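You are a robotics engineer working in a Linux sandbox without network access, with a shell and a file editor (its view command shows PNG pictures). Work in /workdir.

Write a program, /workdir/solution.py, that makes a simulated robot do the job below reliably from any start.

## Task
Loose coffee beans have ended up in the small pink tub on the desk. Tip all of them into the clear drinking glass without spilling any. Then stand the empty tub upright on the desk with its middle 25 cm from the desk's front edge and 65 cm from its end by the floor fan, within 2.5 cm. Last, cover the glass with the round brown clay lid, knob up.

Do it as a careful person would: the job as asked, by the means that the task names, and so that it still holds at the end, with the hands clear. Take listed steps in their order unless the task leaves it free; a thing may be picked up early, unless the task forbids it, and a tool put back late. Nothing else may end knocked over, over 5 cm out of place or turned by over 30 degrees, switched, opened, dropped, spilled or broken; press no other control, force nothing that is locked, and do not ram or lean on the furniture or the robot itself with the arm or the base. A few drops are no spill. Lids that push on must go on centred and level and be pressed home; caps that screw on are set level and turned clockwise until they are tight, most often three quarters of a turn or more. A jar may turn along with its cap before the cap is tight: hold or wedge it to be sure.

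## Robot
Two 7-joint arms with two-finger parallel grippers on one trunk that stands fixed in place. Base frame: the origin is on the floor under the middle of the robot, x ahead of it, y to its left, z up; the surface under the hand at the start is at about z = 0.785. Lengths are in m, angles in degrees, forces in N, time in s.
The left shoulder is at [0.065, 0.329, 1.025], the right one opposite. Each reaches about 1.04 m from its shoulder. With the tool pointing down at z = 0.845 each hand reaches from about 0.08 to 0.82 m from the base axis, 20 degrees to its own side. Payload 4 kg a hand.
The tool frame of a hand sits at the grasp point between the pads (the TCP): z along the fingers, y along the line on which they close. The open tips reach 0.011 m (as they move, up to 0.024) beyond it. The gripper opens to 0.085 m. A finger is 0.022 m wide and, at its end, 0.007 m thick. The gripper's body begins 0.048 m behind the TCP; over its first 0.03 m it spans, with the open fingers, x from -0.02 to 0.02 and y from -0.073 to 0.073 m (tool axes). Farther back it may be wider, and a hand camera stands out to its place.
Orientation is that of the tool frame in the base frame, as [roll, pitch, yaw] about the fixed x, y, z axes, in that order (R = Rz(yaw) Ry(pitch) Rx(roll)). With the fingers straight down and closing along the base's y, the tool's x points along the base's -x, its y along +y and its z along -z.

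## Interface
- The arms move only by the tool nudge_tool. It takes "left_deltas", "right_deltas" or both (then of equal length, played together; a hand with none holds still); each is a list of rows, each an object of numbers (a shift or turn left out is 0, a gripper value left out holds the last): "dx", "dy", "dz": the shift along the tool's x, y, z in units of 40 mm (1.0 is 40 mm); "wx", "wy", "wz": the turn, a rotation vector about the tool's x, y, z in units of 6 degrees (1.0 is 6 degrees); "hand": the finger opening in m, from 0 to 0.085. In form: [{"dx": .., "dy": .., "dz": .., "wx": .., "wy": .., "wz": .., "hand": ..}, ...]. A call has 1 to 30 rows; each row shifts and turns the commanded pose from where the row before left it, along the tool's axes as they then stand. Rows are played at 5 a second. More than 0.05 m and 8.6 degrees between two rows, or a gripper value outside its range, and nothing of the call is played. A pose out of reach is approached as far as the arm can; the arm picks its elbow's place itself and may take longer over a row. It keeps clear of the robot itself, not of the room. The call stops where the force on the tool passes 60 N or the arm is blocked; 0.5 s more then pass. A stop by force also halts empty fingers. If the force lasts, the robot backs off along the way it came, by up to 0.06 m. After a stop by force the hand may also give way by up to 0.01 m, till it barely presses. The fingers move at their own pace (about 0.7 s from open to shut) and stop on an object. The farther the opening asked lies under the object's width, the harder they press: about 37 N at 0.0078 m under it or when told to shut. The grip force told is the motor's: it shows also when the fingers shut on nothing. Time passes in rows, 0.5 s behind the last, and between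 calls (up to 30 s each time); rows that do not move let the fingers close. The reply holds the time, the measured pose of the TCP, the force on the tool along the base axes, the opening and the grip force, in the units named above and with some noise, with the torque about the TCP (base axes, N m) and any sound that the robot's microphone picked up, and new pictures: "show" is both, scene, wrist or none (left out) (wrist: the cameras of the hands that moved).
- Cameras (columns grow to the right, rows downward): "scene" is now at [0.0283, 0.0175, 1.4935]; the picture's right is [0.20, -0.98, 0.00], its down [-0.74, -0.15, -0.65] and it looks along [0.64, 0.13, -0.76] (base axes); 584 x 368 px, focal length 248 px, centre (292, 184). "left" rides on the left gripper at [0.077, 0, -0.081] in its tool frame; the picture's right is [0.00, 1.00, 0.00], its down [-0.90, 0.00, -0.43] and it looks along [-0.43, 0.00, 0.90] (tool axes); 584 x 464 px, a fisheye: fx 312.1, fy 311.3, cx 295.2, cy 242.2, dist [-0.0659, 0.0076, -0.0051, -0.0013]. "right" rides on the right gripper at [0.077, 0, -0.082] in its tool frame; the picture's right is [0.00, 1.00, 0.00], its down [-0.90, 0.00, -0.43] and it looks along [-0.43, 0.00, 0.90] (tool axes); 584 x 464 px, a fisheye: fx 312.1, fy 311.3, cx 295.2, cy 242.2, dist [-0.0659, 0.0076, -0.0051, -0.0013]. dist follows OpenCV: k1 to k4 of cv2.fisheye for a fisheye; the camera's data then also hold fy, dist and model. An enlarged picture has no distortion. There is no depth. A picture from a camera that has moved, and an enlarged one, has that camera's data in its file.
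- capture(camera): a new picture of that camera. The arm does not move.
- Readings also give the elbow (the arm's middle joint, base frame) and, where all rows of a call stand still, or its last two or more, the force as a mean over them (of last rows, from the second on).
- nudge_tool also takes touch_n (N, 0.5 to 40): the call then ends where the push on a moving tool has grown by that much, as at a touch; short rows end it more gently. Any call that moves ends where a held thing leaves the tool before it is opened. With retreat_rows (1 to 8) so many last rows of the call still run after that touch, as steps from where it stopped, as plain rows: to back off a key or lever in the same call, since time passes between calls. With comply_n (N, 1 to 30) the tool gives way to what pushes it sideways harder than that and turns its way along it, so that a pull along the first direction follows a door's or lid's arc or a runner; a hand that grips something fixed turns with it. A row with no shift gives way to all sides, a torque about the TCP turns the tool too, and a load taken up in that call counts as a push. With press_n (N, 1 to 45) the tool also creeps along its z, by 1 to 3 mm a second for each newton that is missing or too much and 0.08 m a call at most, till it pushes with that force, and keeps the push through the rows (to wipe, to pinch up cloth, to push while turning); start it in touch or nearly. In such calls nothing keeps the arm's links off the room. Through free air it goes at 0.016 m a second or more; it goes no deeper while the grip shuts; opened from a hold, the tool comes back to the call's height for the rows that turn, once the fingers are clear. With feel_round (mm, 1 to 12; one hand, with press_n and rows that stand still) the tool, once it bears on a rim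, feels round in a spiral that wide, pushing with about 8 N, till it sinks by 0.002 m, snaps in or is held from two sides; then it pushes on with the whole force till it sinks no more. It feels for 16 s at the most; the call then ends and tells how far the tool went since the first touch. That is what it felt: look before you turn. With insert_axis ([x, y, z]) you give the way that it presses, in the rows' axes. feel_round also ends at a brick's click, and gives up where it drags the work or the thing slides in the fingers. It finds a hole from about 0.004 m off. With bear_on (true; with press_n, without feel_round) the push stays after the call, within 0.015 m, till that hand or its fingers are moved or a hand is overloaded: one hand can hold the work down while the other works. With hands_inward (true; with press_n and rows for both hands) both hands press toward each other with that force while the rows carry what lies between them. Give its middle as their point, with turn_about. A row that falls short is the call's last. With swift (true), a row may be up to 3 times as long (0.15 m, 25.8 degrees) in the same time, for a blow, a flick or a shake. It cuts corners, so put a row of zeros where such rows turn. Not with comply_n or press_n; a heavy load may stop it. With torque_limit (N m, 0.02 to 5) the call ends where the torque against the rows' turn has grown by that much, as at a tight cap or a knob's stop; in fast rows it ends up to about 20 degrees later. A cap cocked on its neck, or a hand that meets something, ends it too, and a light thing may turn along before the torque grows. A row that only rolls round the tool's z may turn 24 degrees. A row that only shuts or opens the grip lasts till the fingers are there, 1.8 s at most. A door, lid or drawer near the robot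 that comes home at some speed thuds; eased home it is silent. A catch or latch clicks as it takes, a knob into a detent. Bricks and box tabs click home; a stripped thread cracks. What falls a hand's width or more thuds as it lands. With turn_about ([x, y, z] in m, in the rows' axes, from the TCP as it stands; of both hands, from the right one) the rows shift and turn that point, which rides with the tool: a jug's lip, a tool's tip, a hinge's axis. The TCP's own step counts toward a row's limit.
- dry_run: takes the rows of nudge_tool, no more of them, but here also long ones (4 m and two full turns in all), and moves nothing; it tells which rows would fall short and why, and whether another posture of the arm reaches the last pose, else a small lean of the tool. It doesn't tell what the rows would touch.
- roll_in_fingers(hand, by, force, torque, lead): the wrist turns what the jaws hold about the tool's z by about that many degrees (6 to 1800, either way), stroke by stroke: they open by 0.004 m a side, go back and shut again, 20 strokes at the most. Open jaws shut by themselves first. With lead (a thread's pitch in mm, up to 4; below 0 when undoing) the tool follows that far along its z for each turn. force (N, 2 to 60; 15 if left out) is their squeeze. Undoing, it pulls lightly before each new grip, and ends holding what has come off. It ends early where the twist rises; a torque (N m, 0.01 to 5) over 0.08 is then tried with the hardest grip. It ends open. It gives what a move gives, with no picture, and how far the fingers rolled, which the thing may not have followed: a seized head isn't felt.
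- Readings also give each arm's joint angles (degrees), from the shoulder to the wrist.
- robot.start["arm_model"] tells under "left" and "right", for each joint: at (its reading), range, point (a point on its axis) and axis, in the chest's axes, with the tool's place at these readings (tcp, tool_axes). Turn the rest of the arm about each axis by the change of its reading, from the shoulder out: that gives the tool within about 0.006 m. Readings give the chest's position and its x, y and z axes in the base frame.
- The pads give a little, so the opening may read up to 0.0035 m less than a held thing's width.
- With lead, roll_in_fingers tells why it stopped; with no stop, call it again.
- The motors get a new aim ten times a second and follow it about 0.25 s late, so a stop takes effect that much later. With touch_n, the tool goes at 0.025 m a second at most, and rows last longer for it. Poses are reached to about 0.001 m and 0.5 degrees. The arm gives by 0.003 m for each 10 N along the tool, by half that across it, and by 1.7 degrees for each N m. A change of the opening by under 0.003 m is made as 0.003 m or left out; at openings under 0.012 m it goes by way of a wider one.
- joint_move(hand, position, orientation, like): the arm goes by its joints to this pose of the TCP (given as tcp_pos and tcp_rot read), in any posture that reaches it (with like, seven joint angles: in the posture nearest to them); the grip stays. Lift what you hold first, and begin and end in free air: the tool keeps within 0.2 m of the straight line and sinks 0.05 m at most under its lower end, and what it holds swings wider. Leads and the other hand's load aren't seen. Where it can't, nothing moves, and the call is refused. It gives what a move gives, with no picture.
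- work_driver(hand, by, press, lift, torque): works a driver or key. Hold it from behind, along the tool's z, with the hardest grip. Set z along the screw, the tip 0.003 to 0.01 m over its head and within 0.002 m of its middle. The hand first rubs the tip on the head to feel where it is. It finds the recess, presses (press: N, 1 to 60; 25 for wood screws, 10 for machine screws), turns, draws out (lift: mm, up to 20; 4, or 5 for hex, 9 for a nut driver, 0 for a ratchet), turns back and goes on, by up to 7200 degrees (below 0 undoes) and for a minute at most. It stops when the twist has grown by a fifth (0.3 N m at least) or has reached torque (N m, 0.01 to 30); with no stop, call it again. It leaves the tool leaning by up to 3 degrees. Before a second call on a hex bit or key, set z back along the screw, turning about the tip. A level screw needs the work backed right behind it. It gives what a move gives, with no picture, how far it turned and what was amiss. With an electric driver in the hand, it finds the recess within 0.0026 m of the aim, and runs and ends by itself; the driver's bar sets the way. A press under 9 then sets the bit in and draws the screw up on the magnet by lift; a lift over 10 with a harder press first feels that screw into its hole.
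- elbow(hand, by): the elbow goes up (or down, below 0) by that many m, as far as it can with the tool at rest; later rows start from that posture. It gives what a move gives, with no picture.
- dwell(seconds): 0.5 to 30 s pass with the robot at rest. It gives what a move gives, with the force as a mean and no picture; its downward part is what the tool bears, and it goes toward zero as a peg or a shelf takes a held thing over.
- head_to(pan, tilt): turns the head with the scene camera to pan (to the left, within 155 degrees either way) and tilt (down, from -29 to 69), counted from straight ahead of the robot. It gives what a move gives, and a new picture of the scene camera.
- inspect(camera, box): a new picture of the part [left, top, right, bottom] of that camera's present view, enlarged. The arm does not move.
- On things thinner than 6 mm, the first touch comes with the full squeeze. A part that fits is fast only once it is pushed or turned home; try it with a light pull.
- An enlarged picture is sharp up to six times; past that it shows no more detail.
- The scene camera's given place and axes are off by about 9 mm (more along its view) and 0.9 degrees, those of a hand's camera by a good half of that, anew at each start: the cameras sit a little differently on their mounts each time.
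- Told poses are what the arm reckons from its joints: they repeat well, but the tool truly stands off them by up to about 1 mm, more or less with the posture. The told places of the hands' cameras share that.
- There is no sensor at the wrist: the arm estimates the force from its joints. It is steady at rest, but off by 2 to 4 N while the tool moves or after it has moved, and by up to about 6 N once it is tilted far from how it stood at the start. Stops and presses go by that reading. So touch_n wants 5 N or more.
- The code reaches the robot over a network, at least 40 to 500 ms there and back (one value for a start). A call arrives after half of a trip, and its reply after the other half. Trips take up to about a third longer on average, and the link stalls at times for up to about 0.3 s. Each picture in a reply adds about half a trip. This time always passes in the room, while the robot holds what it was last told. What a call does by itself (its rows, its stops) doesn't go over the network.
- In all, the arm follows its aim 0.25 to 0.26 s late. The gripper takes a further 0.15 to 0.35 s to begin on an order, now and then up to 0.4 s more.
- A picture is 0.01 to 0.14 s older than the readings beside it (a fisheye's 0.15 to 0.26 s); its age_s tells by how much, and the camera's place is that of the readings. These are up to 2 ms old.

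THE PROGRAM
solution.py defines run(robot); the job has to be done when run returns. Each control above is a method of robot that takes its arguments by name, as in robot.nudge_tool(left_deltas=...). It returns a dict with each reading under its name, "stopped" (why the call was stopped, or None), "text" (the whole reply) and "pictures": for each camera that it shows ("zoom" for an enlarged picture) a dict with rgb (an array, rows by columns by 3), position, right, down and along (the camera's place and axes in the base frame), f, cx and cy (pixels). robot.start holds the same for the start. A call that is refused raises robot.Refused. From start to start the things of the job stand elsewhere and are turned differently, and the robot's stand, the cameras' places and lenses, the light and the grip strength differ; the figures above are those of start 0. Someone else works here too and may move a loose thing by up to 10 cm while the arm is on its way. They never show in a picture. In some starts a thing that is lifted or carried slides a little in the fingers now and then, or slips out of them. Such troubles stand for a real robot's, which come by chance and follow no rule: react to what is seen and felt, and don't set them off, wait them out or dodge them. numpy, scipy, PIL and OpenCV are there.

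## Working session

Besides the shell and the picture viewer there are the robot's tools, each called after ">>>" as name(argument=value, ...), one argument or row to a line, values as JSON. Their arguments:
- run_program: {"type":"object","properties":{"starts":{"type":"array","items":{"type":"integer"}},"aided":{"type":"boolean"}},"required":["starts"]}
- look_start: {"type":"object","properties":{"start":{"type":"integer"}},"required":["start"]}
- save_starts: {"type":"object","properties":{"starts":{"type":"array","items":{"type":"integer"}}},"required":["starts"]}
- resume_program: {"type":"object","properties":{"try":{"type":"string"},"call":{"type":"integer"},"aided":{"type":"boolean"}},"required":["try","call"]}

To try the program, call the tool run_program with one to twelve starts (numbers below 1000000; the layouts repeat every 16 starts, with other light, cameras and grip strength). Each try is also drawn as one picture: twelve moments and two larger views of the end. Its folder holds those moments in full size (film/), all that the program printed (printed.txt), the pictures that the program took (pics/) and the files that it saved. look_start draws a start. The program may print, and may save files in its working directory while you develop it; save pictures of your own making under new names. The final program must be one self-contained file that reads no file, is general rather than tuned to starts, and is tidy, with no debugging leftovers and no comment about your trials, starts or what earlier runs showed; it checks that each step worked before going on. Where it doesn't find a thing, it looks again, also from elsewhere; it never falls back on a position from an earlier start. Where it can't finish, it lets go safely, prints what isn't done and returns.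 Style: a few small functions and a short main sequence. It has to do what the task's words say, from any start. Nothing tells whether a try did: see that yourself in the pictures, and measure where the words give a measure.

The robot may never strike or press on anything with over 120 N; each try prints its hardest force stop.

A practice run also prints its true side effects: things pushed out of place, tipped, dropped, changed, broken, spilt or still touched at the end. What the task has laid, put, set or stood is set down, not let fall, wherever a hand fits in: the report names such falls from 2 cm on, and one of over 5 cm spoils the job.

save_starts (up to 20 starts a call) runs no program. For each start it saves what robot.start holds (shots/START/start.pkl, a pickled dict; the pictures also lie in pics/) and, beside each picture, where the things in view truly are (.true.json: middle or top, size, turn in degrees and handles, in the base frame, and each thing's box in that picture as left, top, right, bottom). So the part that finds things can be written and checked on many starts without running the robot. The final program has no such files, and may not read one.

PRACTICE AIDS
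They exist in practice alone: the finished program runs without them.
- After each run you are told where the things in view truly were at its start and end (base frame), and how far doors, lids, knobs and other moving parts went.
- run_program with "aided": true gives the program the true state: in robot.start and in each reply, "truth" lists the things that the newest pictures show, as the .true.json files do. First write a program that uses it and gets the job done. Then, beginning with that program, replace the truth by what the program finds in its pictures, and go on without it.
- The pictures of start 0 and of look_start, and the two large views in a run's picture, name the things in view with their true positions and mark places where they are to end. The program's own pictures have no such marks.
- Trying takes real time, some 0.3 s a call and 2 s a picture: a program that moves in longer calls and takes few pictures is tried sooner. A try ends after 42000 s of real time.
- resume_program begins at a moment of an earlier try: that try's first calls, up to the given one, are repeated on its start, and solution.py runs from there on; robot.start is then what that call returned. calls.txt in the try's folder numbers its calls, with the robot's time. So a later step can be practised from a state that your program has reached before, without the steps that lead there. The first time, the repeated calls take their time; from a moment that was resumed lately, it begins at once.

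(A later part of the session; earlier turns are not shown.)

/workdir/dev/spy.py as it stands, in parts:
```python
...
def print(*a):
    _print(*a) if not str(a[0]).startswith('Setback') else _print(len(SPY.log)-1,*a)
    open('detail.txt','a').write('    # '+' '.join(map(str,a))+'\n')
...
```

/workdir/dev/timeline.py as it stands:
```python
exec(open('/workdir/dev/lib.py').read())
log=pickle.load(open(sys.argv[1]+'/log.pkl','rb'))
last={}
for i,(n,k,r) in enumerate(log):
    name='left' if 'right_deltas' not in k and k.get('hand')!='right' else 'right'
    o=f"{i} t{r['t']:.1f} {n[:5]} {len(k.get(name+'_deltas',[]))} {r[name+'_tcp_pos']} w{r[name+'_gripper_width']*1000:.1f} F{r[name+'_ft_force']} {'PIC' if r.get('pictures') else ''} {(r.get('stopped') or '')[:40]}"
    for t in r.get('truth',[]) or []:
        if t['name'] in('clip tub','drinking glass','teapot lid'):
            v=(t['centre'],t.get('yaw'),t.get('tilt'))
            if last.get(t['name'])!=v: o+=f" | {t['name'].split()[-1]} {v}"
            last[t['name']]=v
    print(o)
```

>>> run_program(
  starts=[44,45,46,47,33,34,39,43,48,49,50,51],
  aided=true,
)

```text
start 44: the program ran to its end; ended at 181 s after 72 calls; force stops 0; side effects: none; picture: runs/017_start44/film.png
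truly, at the start (base frame, m): clip tub middle [0.927, 0.235, 0.812], turned 0.0 degrees; drinking glass middle [0.705, 0.409, 0.845], turned 8.0 degrees; near desk middle [0.852, 0.175, 0.392], turned 0.0 degrees; teapot lid middle [0.565, 0.22, 0.8], turned 22.0 degrees
truly, at the end (base frame, m): clip tub middle [0.75, 0.191, 0.812], turned -29.0 degrees; drinking glass middle [0.705, 0.409, 0.845], turned 8.0 degrees; near desk middle [0.852, 0.175, 0.392], turned 0.0 degrees; teapot lid middle [0.706, 0.408, 0.92], turned 37.0 degrees; study lamp shade middle [0.89, 0.248, 1.136], turned to -70.0 degrees (shut -70.0, open 10.0); ballpoint pen middle [0.835, -0.09, 0.79], turned 65.0 degrees
truly, parts that move: study lamp shade turns from -70 (shut) to 10 (open) degrees: -70 at the start, -70 to -70 on the way, -70 at the end; clock winding key turns from 0 (shut) to 360 (open) degrees: -0 at the start, -0 to -0 on the way, -0 at the end
 12 t46 survey left spot [0.7517 0.1916]: tube[1,0,1] glasse[0,-1,0] lide[0,-2,0]
call 48 MOVED teapot lid [0.565, 0.22, 0.8] [0.577, 0.16, 0.8]
49 Setback: the lid is not where it was expected.
Done.

start 45: the program ran to its end; ended at 178 s after 66 calls; force stops 0; side effects: none; picture: runs/017_start45/film.png
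truly, at the start (base frame, m): clip tub middle [0.955, 0.431, 0.812], turned 0.0 degrees; drinking glass middle [0.502, 0.284, 0.845], turned -43.0 degrees; near desk middle [0.802, 0.175, 0.392], turned 0.0 degrees; teapot lid middle [0.57, -0.016, 0.8], turned -130.0 degrees
truly, at the end (base frame, m): clip tub middle [0.7, 0.193, 0.812], turned -76.0 degrees; drinking glass middle [0.502, 0.284, 0.845], turned -43.0 degrees; near desk middle [0.802, 0.175, 0.392], turned 0.0 degrees; teapot lid middle [0.502, 0.284, 0.92], turned -160.0 degrees; study lamp shade middle [0.84, 0.248, 1.136], turned to -70.0 degrees (shut -70.0, open 10.0); school atlas middle [0.615, 0.65, 0.792], turned 62.0 degrees; school book middle [0.925, 0.63, 0.812], turned -6.0 degrees; school book middle [0.933, 0.64, 0.801], turned -1.0 degrees; school book middle [0.925, 0.65, 0.79], turned 4.0 degrees; wooden toy house middle [1.098, 0.41, 0.976], turned 0.0 degrees; desk organiser middle [1.1, 0.59, 0.86], turned -90.0 degrees
truly, parts that move: study lamp shade turns from -70 (shut) to 10 (open) degrees: -70 at the start, -70 to -70 on the way, -70 at the end; clock winding key turns from 0 (shut) to 360 (open) degrees: -0 at the start, -0 to -0 on the way, -0 at the end; study lamp switch slides from 0 (shut) to 14 (open) mm: 0 at the start, 0 to 0 on the way, 0 at the end
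 12 t51 survey left spot [0.7003 0.1913]: tube[1,-1,1] glasse[-1,1,0] lide[-1,-1,0]
Done.

start 46: the program ran to its end; ended at 191 s after 72 calls; force stops 0; side effects: none; picture: runs/017_start46/film.png
truly, at the start (base frame, m): clip tub middle [0.871, 0.125, 0.812], turned 0.0 degrees; drinking glass middle [0.73, 0.326, 0.845], turned 95.0 degrees; near desk middle [0.852, 0.125, 0.392], turned 0.0 degrees; teapot lid middle [0.611, -0.134, 0.8], turned 10.0 degrees
truly, at the end (base frame, m): clip tub middle [0.75, 0.14, 0.812], turned -29.0 degrees; drinking glass middle [0.73, 0.326, 0.845], turned 95.0 degrees; near desk middle [0.852, 0.125, 0.392], turned 0.0 degrees; teapot lid middle [0.731, 0.324, 0.92], turned 85.0 degrees; study lamp shade middle [0.89, 0.198, 1.136], turned to -70.0 degrees (shut -70.0, open 10.0); ballpoint pen middle [0.835, -0.14, 0.79], turned 65.0 degrees
truly, parts that move: study lamp shade turns from -70 (shut) to 10 (open) degrees: -70 at the start, -70 to -70 on the way, -70 at the end; clock winding key turns from 0 (shut) to 360 (open) degrees: -0 at the start, -0 to -0 on the way, -0 at the end; study lamp switch slides from 0 (shut) to 14 (open) mm: 0 at the start, 0 to 0 on the way, 0 at the end
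 12 t54 survey left spot [0.7516 0.1394]: tube[1,-2,1] glasse[0,-1,0] lide[-1,-1,0]
call 48 MOVED teapot lid [0.611, -0.134, 0.8] [0.582, -0.105, 0.8]
call 49 MOVED teapot lid [0.582, -0.105, 0.8] [0.572, -0.095, 0.8]
49 Setback: the lid is not where it was expected.
Done.

start 47: the program ran to its end; ended at 256 s after 86 calls; force stops 0; side effects: none; picture: runs/017_start47/film.png
truly, at the start (base frame, m): clip tub middle [0.863, 0.43, 0.812], turned 0.0 degrees; drinking glass middle [0.5, 0.319, 0.845], turned 174.0 degrees; near desk middle [0.802, 0.175, 0.392], turned 0.0 degrees; teapot lid middle [0.569, 0.183, 0.8], turned -11.0 degrees; study lamp shade middle [0.84, 0.248, 1.136], turned to -70.0 degrees (shut -70.0, open 10.0)
truly, at the end (base frame, m): clip tub middle [0.702, 0.191, 0.812], turned -30.0 degrees; drinking glass middle [0.5, 0.319, 0.845], turned 174.0 degrees; near desk middle [0.802, 0.175, 0.392], turned 0.0 degrees; teapot lid middle [0.501, 0.318, 0.92], turned -11.0 degrees; study lamp shade middle [0.84, 0.248, 1.136], turned to -70.0 degrees (shut -70.0, open 10.0); ballpoint pen middle [0.785, -0.09, 0.79], turned 65.0 degrees
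truly, parts that move: study lamp shade turns from -70 (shut) to 10 (open) degrees: -70 at the start, -70 to -70 on the way, -70 at the end; clock winding key turns from 0 (shut) to 360 (open) degrees: -0 at the start, -0 to -0 on the way, -0 at the end; study lamp switch slides from 0 (shut) to 14 (open) mm: 0 at the start, 0 to 0 on the way, 0 at the end
 14 t70 locate/survey:
 16 t75 locate/survey:
 18 t82 locate/survey:
 20 t85 locate/survey:
 22 t92 locate/survey:
 24 t97 locate/survey: glasse[1,0,0]
 24 t97 survey left spot [0.7014 0.1904]: tube[4,2,1] glasse[1,0,0] lide[0,0,0]
call 60 MOVED teapot lid [0.569, 0.183, 0.8] [0.525, 0.22, 0.8]
call 61 MOVED teapot lid [0.525, 0.22, 0.8] [0.514, 0.229, 0.8]
61 Setback: the lid is not where it was expected.
Done.

start 33: the program ran to its end; ended at 218 s after 95 calls; force stops 0; side effects: none; picture: runs/017_start33/film.png
truly, at the start (base frame, m): clip tub middle [0.605, -0.501, 0.812], turned -45.0 degrees; drinking glass middle [0.519, -0.291, 0.845], turned -177.0 degrees; near desk middle [0.621, -0.514, 0.392], turned -45.0 degrees; teapot lid middle [0.281, -0.549, 0.8], turned -2.0 degrees; study lamp shade middle [0.698, -0.489, 1.136], turned to -70.0 degrees (shut -70.0, open 10.0)
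truly, at the end (base frame, m): clip tub middle [0.559, -0.432, 0.812], turned -59.0 degrees; drinking glass middle [0.519, -0.291, 0.845], turned -177.0 degrees; near desk middle [0.621, -0.514, 0.392], turned -45.0 degrees; teapot lid middle [0.52, -0.291, 0.92], turned 118.0 degrees; study lamp shade middle [0.698, -0.489, 1.136], turned to -70.0 degrees (shut -70.0, open 10.0); ballpoint pen middle [0.421, -0.689, 0.79], turned 20.0 degrees; alarm clock middle [0.644, -0.742, 0.869], turned -95.0 degrees
truly, parts that move: study lamp shade turns from -70 (shut) to 10 (open) degrees: -70 at the start, -70 to -70 on the way, -70 at the end; clock winding key turns from 0 (shut) to 360 (open) degrees: -0 at the start, -0 to -0 on the way, -0 at the end; study lamp switch slides from 0 (shut) to 14 (open) mm: 0 at the start, 0 to 0 on the way, 0 at the end
call 7 ['right hand out of reach, approached as far as the arm can: row 10 (row 10: joint 4 at its end (1 is at the shoulder); short by 0.019 m and 2.0 degrees']
call 9 ['right hand out of reach, approached as far as the arm can: row 1 (row 1: joint 4 at its end (1 is at the shoulder); short by 0.02 m and 3.0 degrees)']
call 11 ['right hand out of reach, approached as far as the arm can: row 1 (row 1: joint 4 at its end (1 is at the shoulder); short by 0.012 m and 3.0 degrees)']
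12 Setback: the desk's edges are not where they seemed to be.
25 Setback: the desk's edges are not where they seemed to be.
 38 t90 survey right spot [ 0.5611 -0.4325]: tube[2,-1,1] glasse[2,-1,0] lide[1,-2,0]
Done.

start 34: the program ran to its end; ended at 203 s after 69 calls; force stops 0; side effects: none; picture: runs/017_start34/film.png
truly, at the start (base frame, m): clip tub middle [0.957, 0.196, 0.812], turned 0.0 degrees; drinking glass middle [0.659, 0.35, 0.845], turned -116.0 degrees; near desk middle [0.802, 0.125, 0.392], turned 0.0 degrees; teapot lid middle [0.524, -0.15, 0.8], turned -29.0 degrees
truly, at the end (base frame, m): clip tub middle [0.701, 0.141, 0.812], turned -15.0 degrees; drinking glass middle [0.659, 0.35, 0.845], turned -116.0 degrees; near desk middle [0.802, 0.125, 0.392], turned 0.0 degrees; teapot lid middle [0.66, 0.35, 0.92], turned 46.0 degrees; study lamp shade middle [0.84, 0.198, 1.136], turned to -70.0 degrees (shut -70.0, open 10.0); ballpoint pen middle [0.785, -0.14, 0.79], turned 65.0 degrees
truly, parts that move: study lamp shade turns from -70 (shut) to 10 (open) degrees: -70 at the start, -70 to -70 on the way, -70 at the end; clock winding key turns from 0 (shut) to 360 (open) degrees: -0 at the start, -0 to -0 on the way, -0 at the end; study lamp switch slides from 0 (shut) to 14 (open) mm: 0 at the start, 0 to 0 on the way, 0 at the end
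 12 t53 survey left spot [0.7016 0.1421]: tube[-1,-1,1] glasse[0,0,0] lide[0,0,0]
call 46 MOVED teapot lid [0.524, -0.15, 0.8] [0.553, -0.222, 0.8]
47 Setback: the lid is not where it was expected.
Done.

start 39: the program ran to its end; ended at 200 s after 85 calls; force stops 0; side effects: none; picture: runs/017_start39/film.png
truly, at the start (base frame, m): clip tub middle [0.922, 0.14, 0.812], turned 0.0 degrees; drinking glass middle [0.508, 0.157, 0.845], turned 60.0 degrees; near desk middle [0.802, 0.125, 0.392], turned 0.0 degrees; teapot lid middle [0.498, 0.036, 0.8], turned -178.0 degrees
truly, at the end (base frame, m): clip tub middle [0.7, 0.14, 0.812], turned 45.0 degrees; drinking glass middle [0.508, 0.157, 0.845], turned 60.0 degrees; near desk middle [0.802, 0.125, 0.392], turned 0.0 degrees; teapot lid middle [0.507, 0.157, 0.92], turned 168.0 degrees; study lamp shade middle [0.84, 0.198, 1.136], turned to -70.0 degrees (shut -70.0, open 10.0); ballpoint pen middle [0.785, -0.14, 0.79], turned 65.0 degrees; alarm clock middle [0.978, -0.041, 0.869], turned -38.0 degrees; clock winding key middle [1.005, -0.007, 0.853], turned to -0.0 degrees (shut 0.0, open 360.0)
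truly, parts that move: study lamp shade turns from -70 (shut) to 10 (open) degrees: -70 at the start, -70 to -70 on the way, -70 at the end; clock winding key turns from 0 (shut) to 360 (open) degrees: -0 at the start, -0 to -0 on the way, -0 at the end; study lamp switch slides from 0 (shut) to 14 (open) mm: 0 at the start, 0 to 0 on the way, 0 at the end
 12 t52 survey left spot [0.6994 0.1413]: tube[-1,2,1] glasse[-1,0,0] lide[-1,1,0]
call 21 nudge_tool STOP stopped in row 1 (left hand): the held thing left the tool; the comman
21 Setback: the tub is not in the fingers as it should be.
call 61 MOVED teapot lid [0.498, 0.036, 0.8] [0.525, 0.063, 0.8]
call 62 MOVED teapot lid [0.525, 0.063, 0.8] [0.537, 0.076, 0.8]
62 Setback: the lid is not where it was expected.
Done.

start 43: the program ran to its end; ended at 176 s after 66 calls; force stops 0; side effects: none; picture: runs/017_start43/film.png
truly, at the start (base frame, m): clip tub middle [0.893, 0.372, 0.812], turned 0.0 degrees; drinking glass middle [0.588, 0.348, 0.845], turned 29.0 degrees; near desk middle [0.802, 0.125, 0.392], turned 0.0 degrees; teapot lid middle [0.509, -0.151, 0.8], turned -112.0 degrees
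truly, at the end (base frame, m): clip tub middle [0.703, 0.145, 0.812], turned -75.0 degrees; drinking glass middle [0.588, 0.348, 0.845], turned 29.0 degrees; near desk middle [0.802, 0.125, 0.392], turned 0.0 degrees; teapot lid middle [0.589, 0.349, 0.92], turned -67.0 degrees; study lamp shade middle [0.84, 0.198, 1.136], turned to -70.0 degrees (shut -70.0, open 10.0); school atlas middle [0.615, 0.6, 0.792], turned 62.0 degrees; school book middle [0.925, 0.58, 0.812], turned -6.0 degrees; school book middle [0.933, 0.59, 0.801], turned -1.0 degrees; school book middle [0.925, 0.6, 0.79], turned 4.0 degrees; wooden toy house middle [1.098, 0.36, 0.976], turned 0.0 degrees; desk organiser middle [1.1, 0.54, 0.86], turned -90.0 degrees
truly, parts that move: study lamp shade turns from -70 (shut) to 10 (open) degrees: -70 at the start, -70 to -70 on the way, -70 at the end; clock winding key turns from 0 (shut) to 360 (open) degrees: -0 at the start, -0 to -0 on the way, -0 at the end; study lamp switch slides from 0 (shut) to 14 (open) mm: 0 at the start, 0 to 0 on the way, 0 at the end
 12 t51 survey left spot [0.7039 0.1457]: tube[8,1,1] glasse[2,2,0] lide[2,-1,0]
Done.

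start 48: the program ran to its end; ended at 197 s after 75 calls; force stops 0; side effects: none; picture: runs/017_start48/film.png
truly, at the start (base frame, m): clip tub middle [0.857, 0.339, 0.812], turned 0.0 degrees; drinking glass middle [0.681, 0.377, 0.845], turned -8.0 degrees; near desk middle [0.802, 0.175, 0.392], turned 0.0 degrees; teapot lid middle [0.548, 0.182, 0.8], turned -110.0 degrees; study lamp shade middle [0.84, 0.248, 1.136], turned to -70.0 degrees (shut -70.0, open 10.0)
truly, at the end (base frame, m): clip tub middle [0.701, 0.193, 0.812], turned 45.0 degrees; drinking glass middle [0.681, 0.377, 0.845], turned -8.0 degrees; near desk middle [0.802, 0.175, 0.392], turned 0.0 degrees; teapot lid middle [0.682, 0.377, 0.92], turned -139.0 degrees; study lamp shade middle [0.84, 0.248, 1.136], turned to -70.0 degrees (shut -70.0, open 10.0); ballpoint pen middle [0.785, -0.09, 0.79], turned 65.0 degrees
truly, parts that move: study lamp shade turns from -70 (shut) to 10 (open) degrees: -70 at the start, -70 to -70 on the way, -70 at the end; clock winding key turns from 0 (shut) to 360 (open) degrees: -0 at the start, -0 to -0 on the way, -0 at the end; study lamp switch slides from 0 (shut) to 14 (open) mm: 0 at the start, 0 to 0 on the way, 0 at the end
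 12 t54 survey left spot [0.6999 0.1932]: tube[0,0,1] glasse[-1,0,0] lide[-1,0,0]
call 49 MOVED teapot lid [0.548, 0.182, 0.8] [0.545, 0.091, 0.8]
50 Setback: the lid is not where it was expected.
Done.

start 49: the program ran to its end; ended at 181 s after 72 calls; force stops 0; side effects: none; picture: runs/017_start49/film.png
truly, at the start (base frame, m): clip tub middle [0.605, -0.501, 0.812], turned -45.0 degrees; drinking glass middle [0.519, -0.291, 0.845], turned -177.0 degrees; near desk middle [0.621, -0.514, 0.392], turned -45.0 degrees; teapot lid middle [0.281, -0.549, 0.8], turned -2.0 degrees; study lamp shade middle [0.698, -0.489, 1.136], turned to -70.0 degrees (shut -70.0, open 10.0)
truly, at the end (base frame, m): clip tub middle [0.559, -0.432, 0.812], turned -29.0 degrees; drinking glass middle [0.519, -0.291, 0.845], turned -177.0 degrees; near desk middle [0.621, -0.514, 0.392], turned -45.0 degrees; teapot lid middle [0.521, -0.291, 0.92], turned 92.0 degrees; study lamp shade middle [0.698, -0.489, 1.136], turned to -70.0 degrees (shut -70.0, open 10.0)
truly, parts that move: study lamp shade turns from -70 (shut) to 10 (open) degrees: -70 at the start, -70 to -70 on the way, -70 at the end; clock winding key turns from 0 (shut) to 360 (open) degrees: -0 at the start, -0 to -0 on the way, -0 at the end; study lamp switch slides from 0 (shut) to 14 (open) mm: 0 at the start, 0 to 0 on the way, 0 at the end
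 12 t42 survey right spot [ 0.5597 -0.4309]: tube[-1,-1,1] glasse[0,1,0] lide[-1,1,0]
call 48 MOVED teapot lid [0.281, -0.549, 0.8] [0.308, -0.508, 0.8]
call 49 MOVED teapot lid [0.308, -0.508, 0.8] [0.313, -0.501, 0.8]
49 Setback: the lid is not where it was expected.
Done.

start 50: the program ran to its end; ended at 218 s after 72 calls; force stops 0; side effects: none; picture: runs/017_start50/film.png
truly, at the start (base frame, m): clip tub middle [0.957, 0.196, 0.812], turned 0.0 degrees; drinking glass middle [0.659, 0.35, 0.845], turned -116.0 degrees; near desk middle [0.802, 0.125, 0.392], turned 0.0 degrees; teapot lid middle [0.524, -0.15, 0.8], turned -29.0 degrees; study lamp shade middle [0.84, 0.198, 1.136], turned to -70.0 degrees (shut -70.0, open 10.0)
truly, at the end (base frame, m): clip tub middle [0.7, 0.14, 0.812], turned -29.0 degrees; drinking glass middle [0.659, 0.35, 0.845], turned -116.0 degrees; near desk middle [0.802, 0.125, 0.392], turned 0.0 degrees; teapot lid middle [0.659, 0.349, 0.92], turned 60.0 degrees; study lamp shade middle [0.84, 0.198, 1.136], turned to -70.0 degrees (shut -70.0, open 10.0); ballpoint pen middle [0.785, -0.14, 0.79], turned 65.0 degrees; alarm clock middle [0.98, -0.02, 0.869], turned -50.0 degrees; clock winding key middle [1.014, 0.008, 0.853], turned to -0.0 degrees (shut 0.0, open 360.0); mobile phone middle [0.9, -0.2, 0.789], turned 20.0 degrees; tape roll middle [0.965, -0.14, 0.8], turned -47.0 degrees
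truly, parts that move: study lamp shade turns from -70 (shut) to 10 (open) degrees: -70 at the start, -70 to -70 on the way, -70 at the end; clock winding key turns from 0 (shut) to 360 (open) degrees: -0 at the start, -0 to -0 on the way, -0 at the end; study lamp switch slides from 0 (shut) to 14 (open) mm: 0 at the start, 0 to 0 on the way, 0 at the end
 12 t55 survey left spot [0.7012 0.1408]: tube[0,-1,1] glasse[0,0,0] lide[0,0,0]
call 48 MOVED teapot lid [0.524, -0.15, 0.8] [0.513, -0.226, 0.8]
49 Setback: the lid is not where it was expected.
Done.

start 51: the program ran to its end; ended at 186 s after 66 calls; force stops 0; side effects: none; picture: runs/017_start51/film.png
truly, at the start (base frame, m): clip tub middle [0.869, 0.342, 0.812], turned 0.0 degrees; drinking glass middle [0.672, 0.311, 0.845], turned 172.0 degrees; near desk middle [0.852, 0.125, 0.392], turned 0.0 degrees; teapot lid middle [0.589, -0.225, 0.8], turned -8.0 degrees
truly, at the end (base frame, m): clip tub middle [0.752, 0.14, 0.812], turned 30.0 degrees; drinking glass middle [0.672, 0.311, 0.845], turned 172.0 degrees; near desk middle [0.852, 0.125, 0.392], turned 0.0 degrees; teapot lid middle [0.673, 0.311, 0.92], turned 82.0 degrees; study lamp shade middle [0.89, 0.198, 1.136], turned to -70.0 degrees (shut -70.0, open 10.0); ballpoint pen middle [0.835, -0.14, 0.79], turned 65.0 degrees; alarm clock middle [1.03, -0.02, 0.869], turned -50.0 degrees; clock winding key middle [1.064, 0.008, 0.853], turned to -0.0 degrees (shut 0.0, open 360.0); tape roll middle [1.015, -0.14, 0.8], turned -47.0 degrees; mobile phone middle [0.95, -0.2, 0.789], turned 20.0 degrees
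truly, parts that move: study lamp shade turns from -70 (shut) to 10 (open) degrees: -70 at the start, -70 to -70 on the way, -70 at the end; clock winding key turns from 0 (shut) to 360 (open) degrees: -0 at the start, -0 to -0 on the way, -0 at the end; study lamp switch slides from 0 (shut) to 14 (open) mm: 0 at the start, 0 to 0 on the way, 0 at the end
 12 t55 survey left spot [0.7516 0.1389]: tube[1,-1,1] glasse[1,-1,0] lide[0,-2,0]
Done.
```

```bash
cd /workdir; python3 dev/timeline.py runs/017_start39 | sed -n 13,50p | cut -c1-220; cat runs/017_start39/detail.txt; python3 - <<'E'
import pickle
log=pickle.load(open('runs/017_start39/log.pkl','rb'))
last=None
for i,(n,k,r) in enumerate(log):
    for t in r.get('truth',[]):
        if t['name']=='alarm clock':
            v=(t['centre'],t['yaw'],t['size'])
            if v!=last: print(i,v)
            last=v
E
```

```text
12 t51.5 nudge 1 [0.5378, 0.2831, 1.077] w39.6 F[-0.6, 2.0, 1.3] PIC 
13 t65.0 nudge 30 [0.8542, 0.1832, 0.8738] w39.6 F[-0.6, 3.6, 0.0]  
14 t65.7 nudge 1 [0.8542, 0.1831, 0.8736] w39.6 F[-0.5, 3.5, 0.3] PIC 
15 t67.3 nudge 4 [0.8823, 0.1825, 0.8592] w39.6 F[-2.4, 4.7, 0.4]  
16 t68.0 nudge 1 [0.8823, 0.1823, 0.8597] w39.6 F[-2.3, 4.7, 0.4] PIC 
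17 t70.8 nudge 10 [0.9162, 0.1819, 0.8403] w39.6 F[-3.2, 2.2, -0.6]  
18 t71.5 nudge 1 [0.9161, 0.1815, 0.8408] w39.6 F[-3.5, 2.3, -0.5] PIC 
19 t73.2 nudge 2 [0.9159, 0.1815, 0.8409] w2.7 F[-3.0, 2.1, -0.1]   | tub ([0.922, 0.14, 0.813], 0.0, 0)
20 t74.6 nudge 4 [0.9161, 0.1813, 0.871] w0.0 F[0.3, 2.8, -1.4]   | tub ([0.925, 0.143, 0.812], -1.0, 0)
21 t75.0 nudge 1 [0.9161, 0.1814, 0.8707] w0.0 F[0.2, 2.9, -1.5] PIC stopped in row 1 (left hand): the held t
22 t76.4 nudge 3 [0.8808, 0.1809, 0.8905] w0.0 F[-2.7, 2.6, 0.2]  
23 t78.0 nudge 2 [0.8809, 0.1808, 0.8908] w39.9 F[-2.6, 2.5, 0.2]  
24 t83.5 nudge 23 [0.8243, 0.0324, 0.983] w39.9 F[0.2, 2.1, 0.2]  
25 t84.2 nudge 1 [0.8243, 0.0315, 0.9839] w39.9 F[-0.3, 1.5, 0.5] PIC 
26 t87.7 nudge 6 [0.8565, 0.1038, 0.8766] w39.9 F[-1.6, 2.1, 1.5]  
27 t88.5 nudge 1 [0.8567, 0.1052, 0.8758] w39.9 F[-0.8, 2.2, 0.2] PIC 
28 t90.0 nudge 4 [0.884, 0.1021, 0.8594] w39.9 F[-1.0, 0.5, 0.8]  
29 t90.8 nudge 1 [0.8841, 0.1022, 0.8591] w39.9 F[-0.7, 0.5, 0.7] PIC 
30 t93.5 nudge 10 [0.9188, 0.103, 0.8403] w39.9 F[-2.0, 2.4, 3.0]  
31 t94.2 nudge 1 [0.9187, 0.1028, 0.8406] w39.9 F[-1.8, 2.2, 3.5] PIC 
32 t96.0 nudge 2 [0.9188, 0.1028, 0.8408] w2.7 F[-1.7, 2.7, 2.8]   | tub ([0.925, 0.143, 0.813], -2.0, 0)
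33 t97.3 nudge 4 [0.9186, 0.1029, 0.8708] w2.7 F[-0.1, 2.3, 2.6]   | tub ([0.925, 0.143, 0.843], -2.0, 0)
34 t98.1 nudge 1 [0.9187, 0.1029, 0.8708] w2.7 F[-0.1, 2.3, 2.7] PIC 
35 t106.0 nudge 30 [0.4371, 0.3601, 0.9767] w2.7 F[3.7, 0.1, -3.6]   | tub ([0.47, 0.334, 0.946], -120.0, 4)
36 t106.8 nudge 1 [0.4372, 0.3605, 0.9769] w2.7 F[3.7, 0.3, -3.6] PIC 
37 t111.7 nudge 21 [0.4226, 0.1828, 1.0375] w2.7 F[0.6, 1.9, -0.1]   | tub ([0.434, 0.206, 0.993], -80.0, 45)
38 t112.4 nudge 1 [0.4224, 0.1829, 1.0375] w2.7 F[0.7, 1.9, -0.4] PIC 
39 t117.3 nudge 21 [0.4728, 0.1427, 1.0357] w2.7 F[1.1, 0.5, -4.4]   | tub ([0.453, 0.167, 0.995], -69.0, 71)
40 t118.0 nudge 1 [0.473, 0.1428, 1.0354] w2.7 F[0.7, 0.6, -4.6] PIC  | tub ([0.453, 0.167, 0.995], -68.0, 70)
41 t122.0 nudge 17 [0.5053, 0.1429, 1.0249] w2.7 F[1.2, 0.0, -0.4]   | tub ([0.469, 0.157, 0.991], -67.0, 87)
42 t122.8 nudge 1 [0.5057, 0.1429, 1.0251] w2.7 F[1.4, 0.0, -0.4] PIC  | tub ([0.469, 0.158, 0.991], -67.0, 86)
43 t126.5 nudge 15 [0.5295, 0.1524, 1.0128] w2.7 F[0.5, -0.1, -2.4]   | tub ([0.486, 0.159, 0.987], -73.0, 100)
44 t127.2 nudge 1 [0.5295, 0.1527, 1.013] w2.7 F[0.5, 0.0, -2.3] PIC  | glass ([0.508, 0.157, 0.845], 61.0, 0)
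45 t130.5 nudge 13 [0.5515, 0.163, 1.0014] w2.7 F[1.6, 1.6, -2.2]   | tub ([0.503, 0.168, 0.985], -86.0, 114)
46 t131.3 nudge 1 [0.5516, 0.1631, 1.0016] w2.7 F[1.8, 1.6, -2.2] PIC  | glass ([0.508, 0.157, 0.845], 60.0, 0)
47 t135.6 nudge 18 [0.5818, 0.177, 0.9784] w2.7 F[1.4, 0.7, -3.8]   | tub ([0.531, 0.179, 0.977], -99.0, 134)
48 t136.3 nudge 1 [0.5816, 0.1769, 0.9785] w2.7 F[1.4, 0.8, -3.6] PIC  | tub ([0.53, 0.179, 0.977], -99.0, 134)
49 t143.0 nudge 30 [0.4167, 0.1923, 1.0365] w2.7 F[0.8, -0.9, -1.7]   | tub ([0.432, 0.211, 0.991], -80.0, 41)
 12 t52 survey left spot [0.6994 0.1413]: tube[-1,2,1] glasse[-1,0,0] lide[-1,1,0]
    #  12 t52 survey left spot [0.6994 0.1413]: tube[-1,2,1] glasse[-1,0,0] lide[-1,1,0]
 14 t66 confirm/take: tube[0,0,1]
 16 t68 confirm/take: tube[0,0,1]
 18 t72 confirm/take: tube[0,-1,1]
    # call 21 nudge_tool STOP stopped in row 1 (left hand): the held thing left the tool; the comman
    # Setback: the tub is not in the fingers as it should be.
 25 t84 locate/tip_beans: tube[-1,1,1]
 27 t88 confirm/take: tube[-1,0,1]
 29 t91 confirm/take: tube[-1,1,1]
 31 t94 confirm/take: tube[-1,1,1]
 34 t98 take BEANS: tub*e[1,2,-1] tilt 1/0 fit 1.00 w3
 36 t107 confirm/tip_beans BEANS: tub*e[0,-1,-1] tilt 4/4 fit 1.00 w3 glasse[-2,1,0]
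 38 t112 confirm/tip_beans BEANS: tub*e[-1,0,0] tilt 45/45 fit 1.00 w3 glasse[-1,0,0]
 40 t118 confirm/tip_beans BEANS: tub*e[-2,-1,-3] tilt 69/70 fit 1.00 w3 glasse[-1,0,0]
 42 t123 tip_beans BEANS: tub*e[0,0,0] tilt 87/86 fit 0.97 w3
 44 t127 tip_beans BEANS: tub*e[0,1,0] tilt 101/100 fit 1.00 w3
 46 t131 tip_beans BEANS: tub*e[-2,-1,-1] tilt 114/114 fit 0.97 w3
 48 t136 tip_beans: tub*e[-4,-2,0] tilt 133/134 fit 1.00 w3
 52 t155 set_down: tub*e[0,2,1] tilt 0/1 fit 1.00 w3
 55 t160 set_down: tub*e[0,2,0] tilt 0/1 fit 1.00 w3
 58 t163 confirm/set_down: tube[-1,1,1]
 60 t168 confirm/take: lide[-2,1,0]
    # call 61 MOVED teapot lid [0.498, 0.036, 0.8] [0.525, 0.063, 0.8]
    # call 62 MOVED teapot lid [0.525, 0.063, 0.8] [0.537, 0.076, 0.8]
 62 t170 confirm/take: lide[-1,1,0]
    # Setback: the lid is not where it was expected.
 66 t175 confirm/take: lide[-2,1,0]
 68 t177 confirm/take: lide[-2,1,0]
 70 t180 confirm/take: lide[-2,1,0]
 73 t184 take: lid*e[-2,1,2] tilt 1/0 fit 1.00 w19
 75 t186 confirm/cover_glass: glasse[-2,2,0] lid*e[-2,2,1] tilt 1/1 fit 1.00 w19
 77 t189 set_down: lid*e[-1,2,2] tilt 2/1 fit 1.00 w19
 80 t193 set_down: lid*e[-1,1,2] tilt 0/2 fit 1.00 w19
 83 t196 confirm/set_down: lide[-2,1,0]
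 85 t200 locate/stand_tub: tube[-2,1,1]
    # Done.
13 ([0.98, -0.02, 0.869], -50.0, [0.11, 0.07, 0.168])
51 ([0.978, -0.041, 0.869], -38.0, [0.11, 0.07, 0.168])
```

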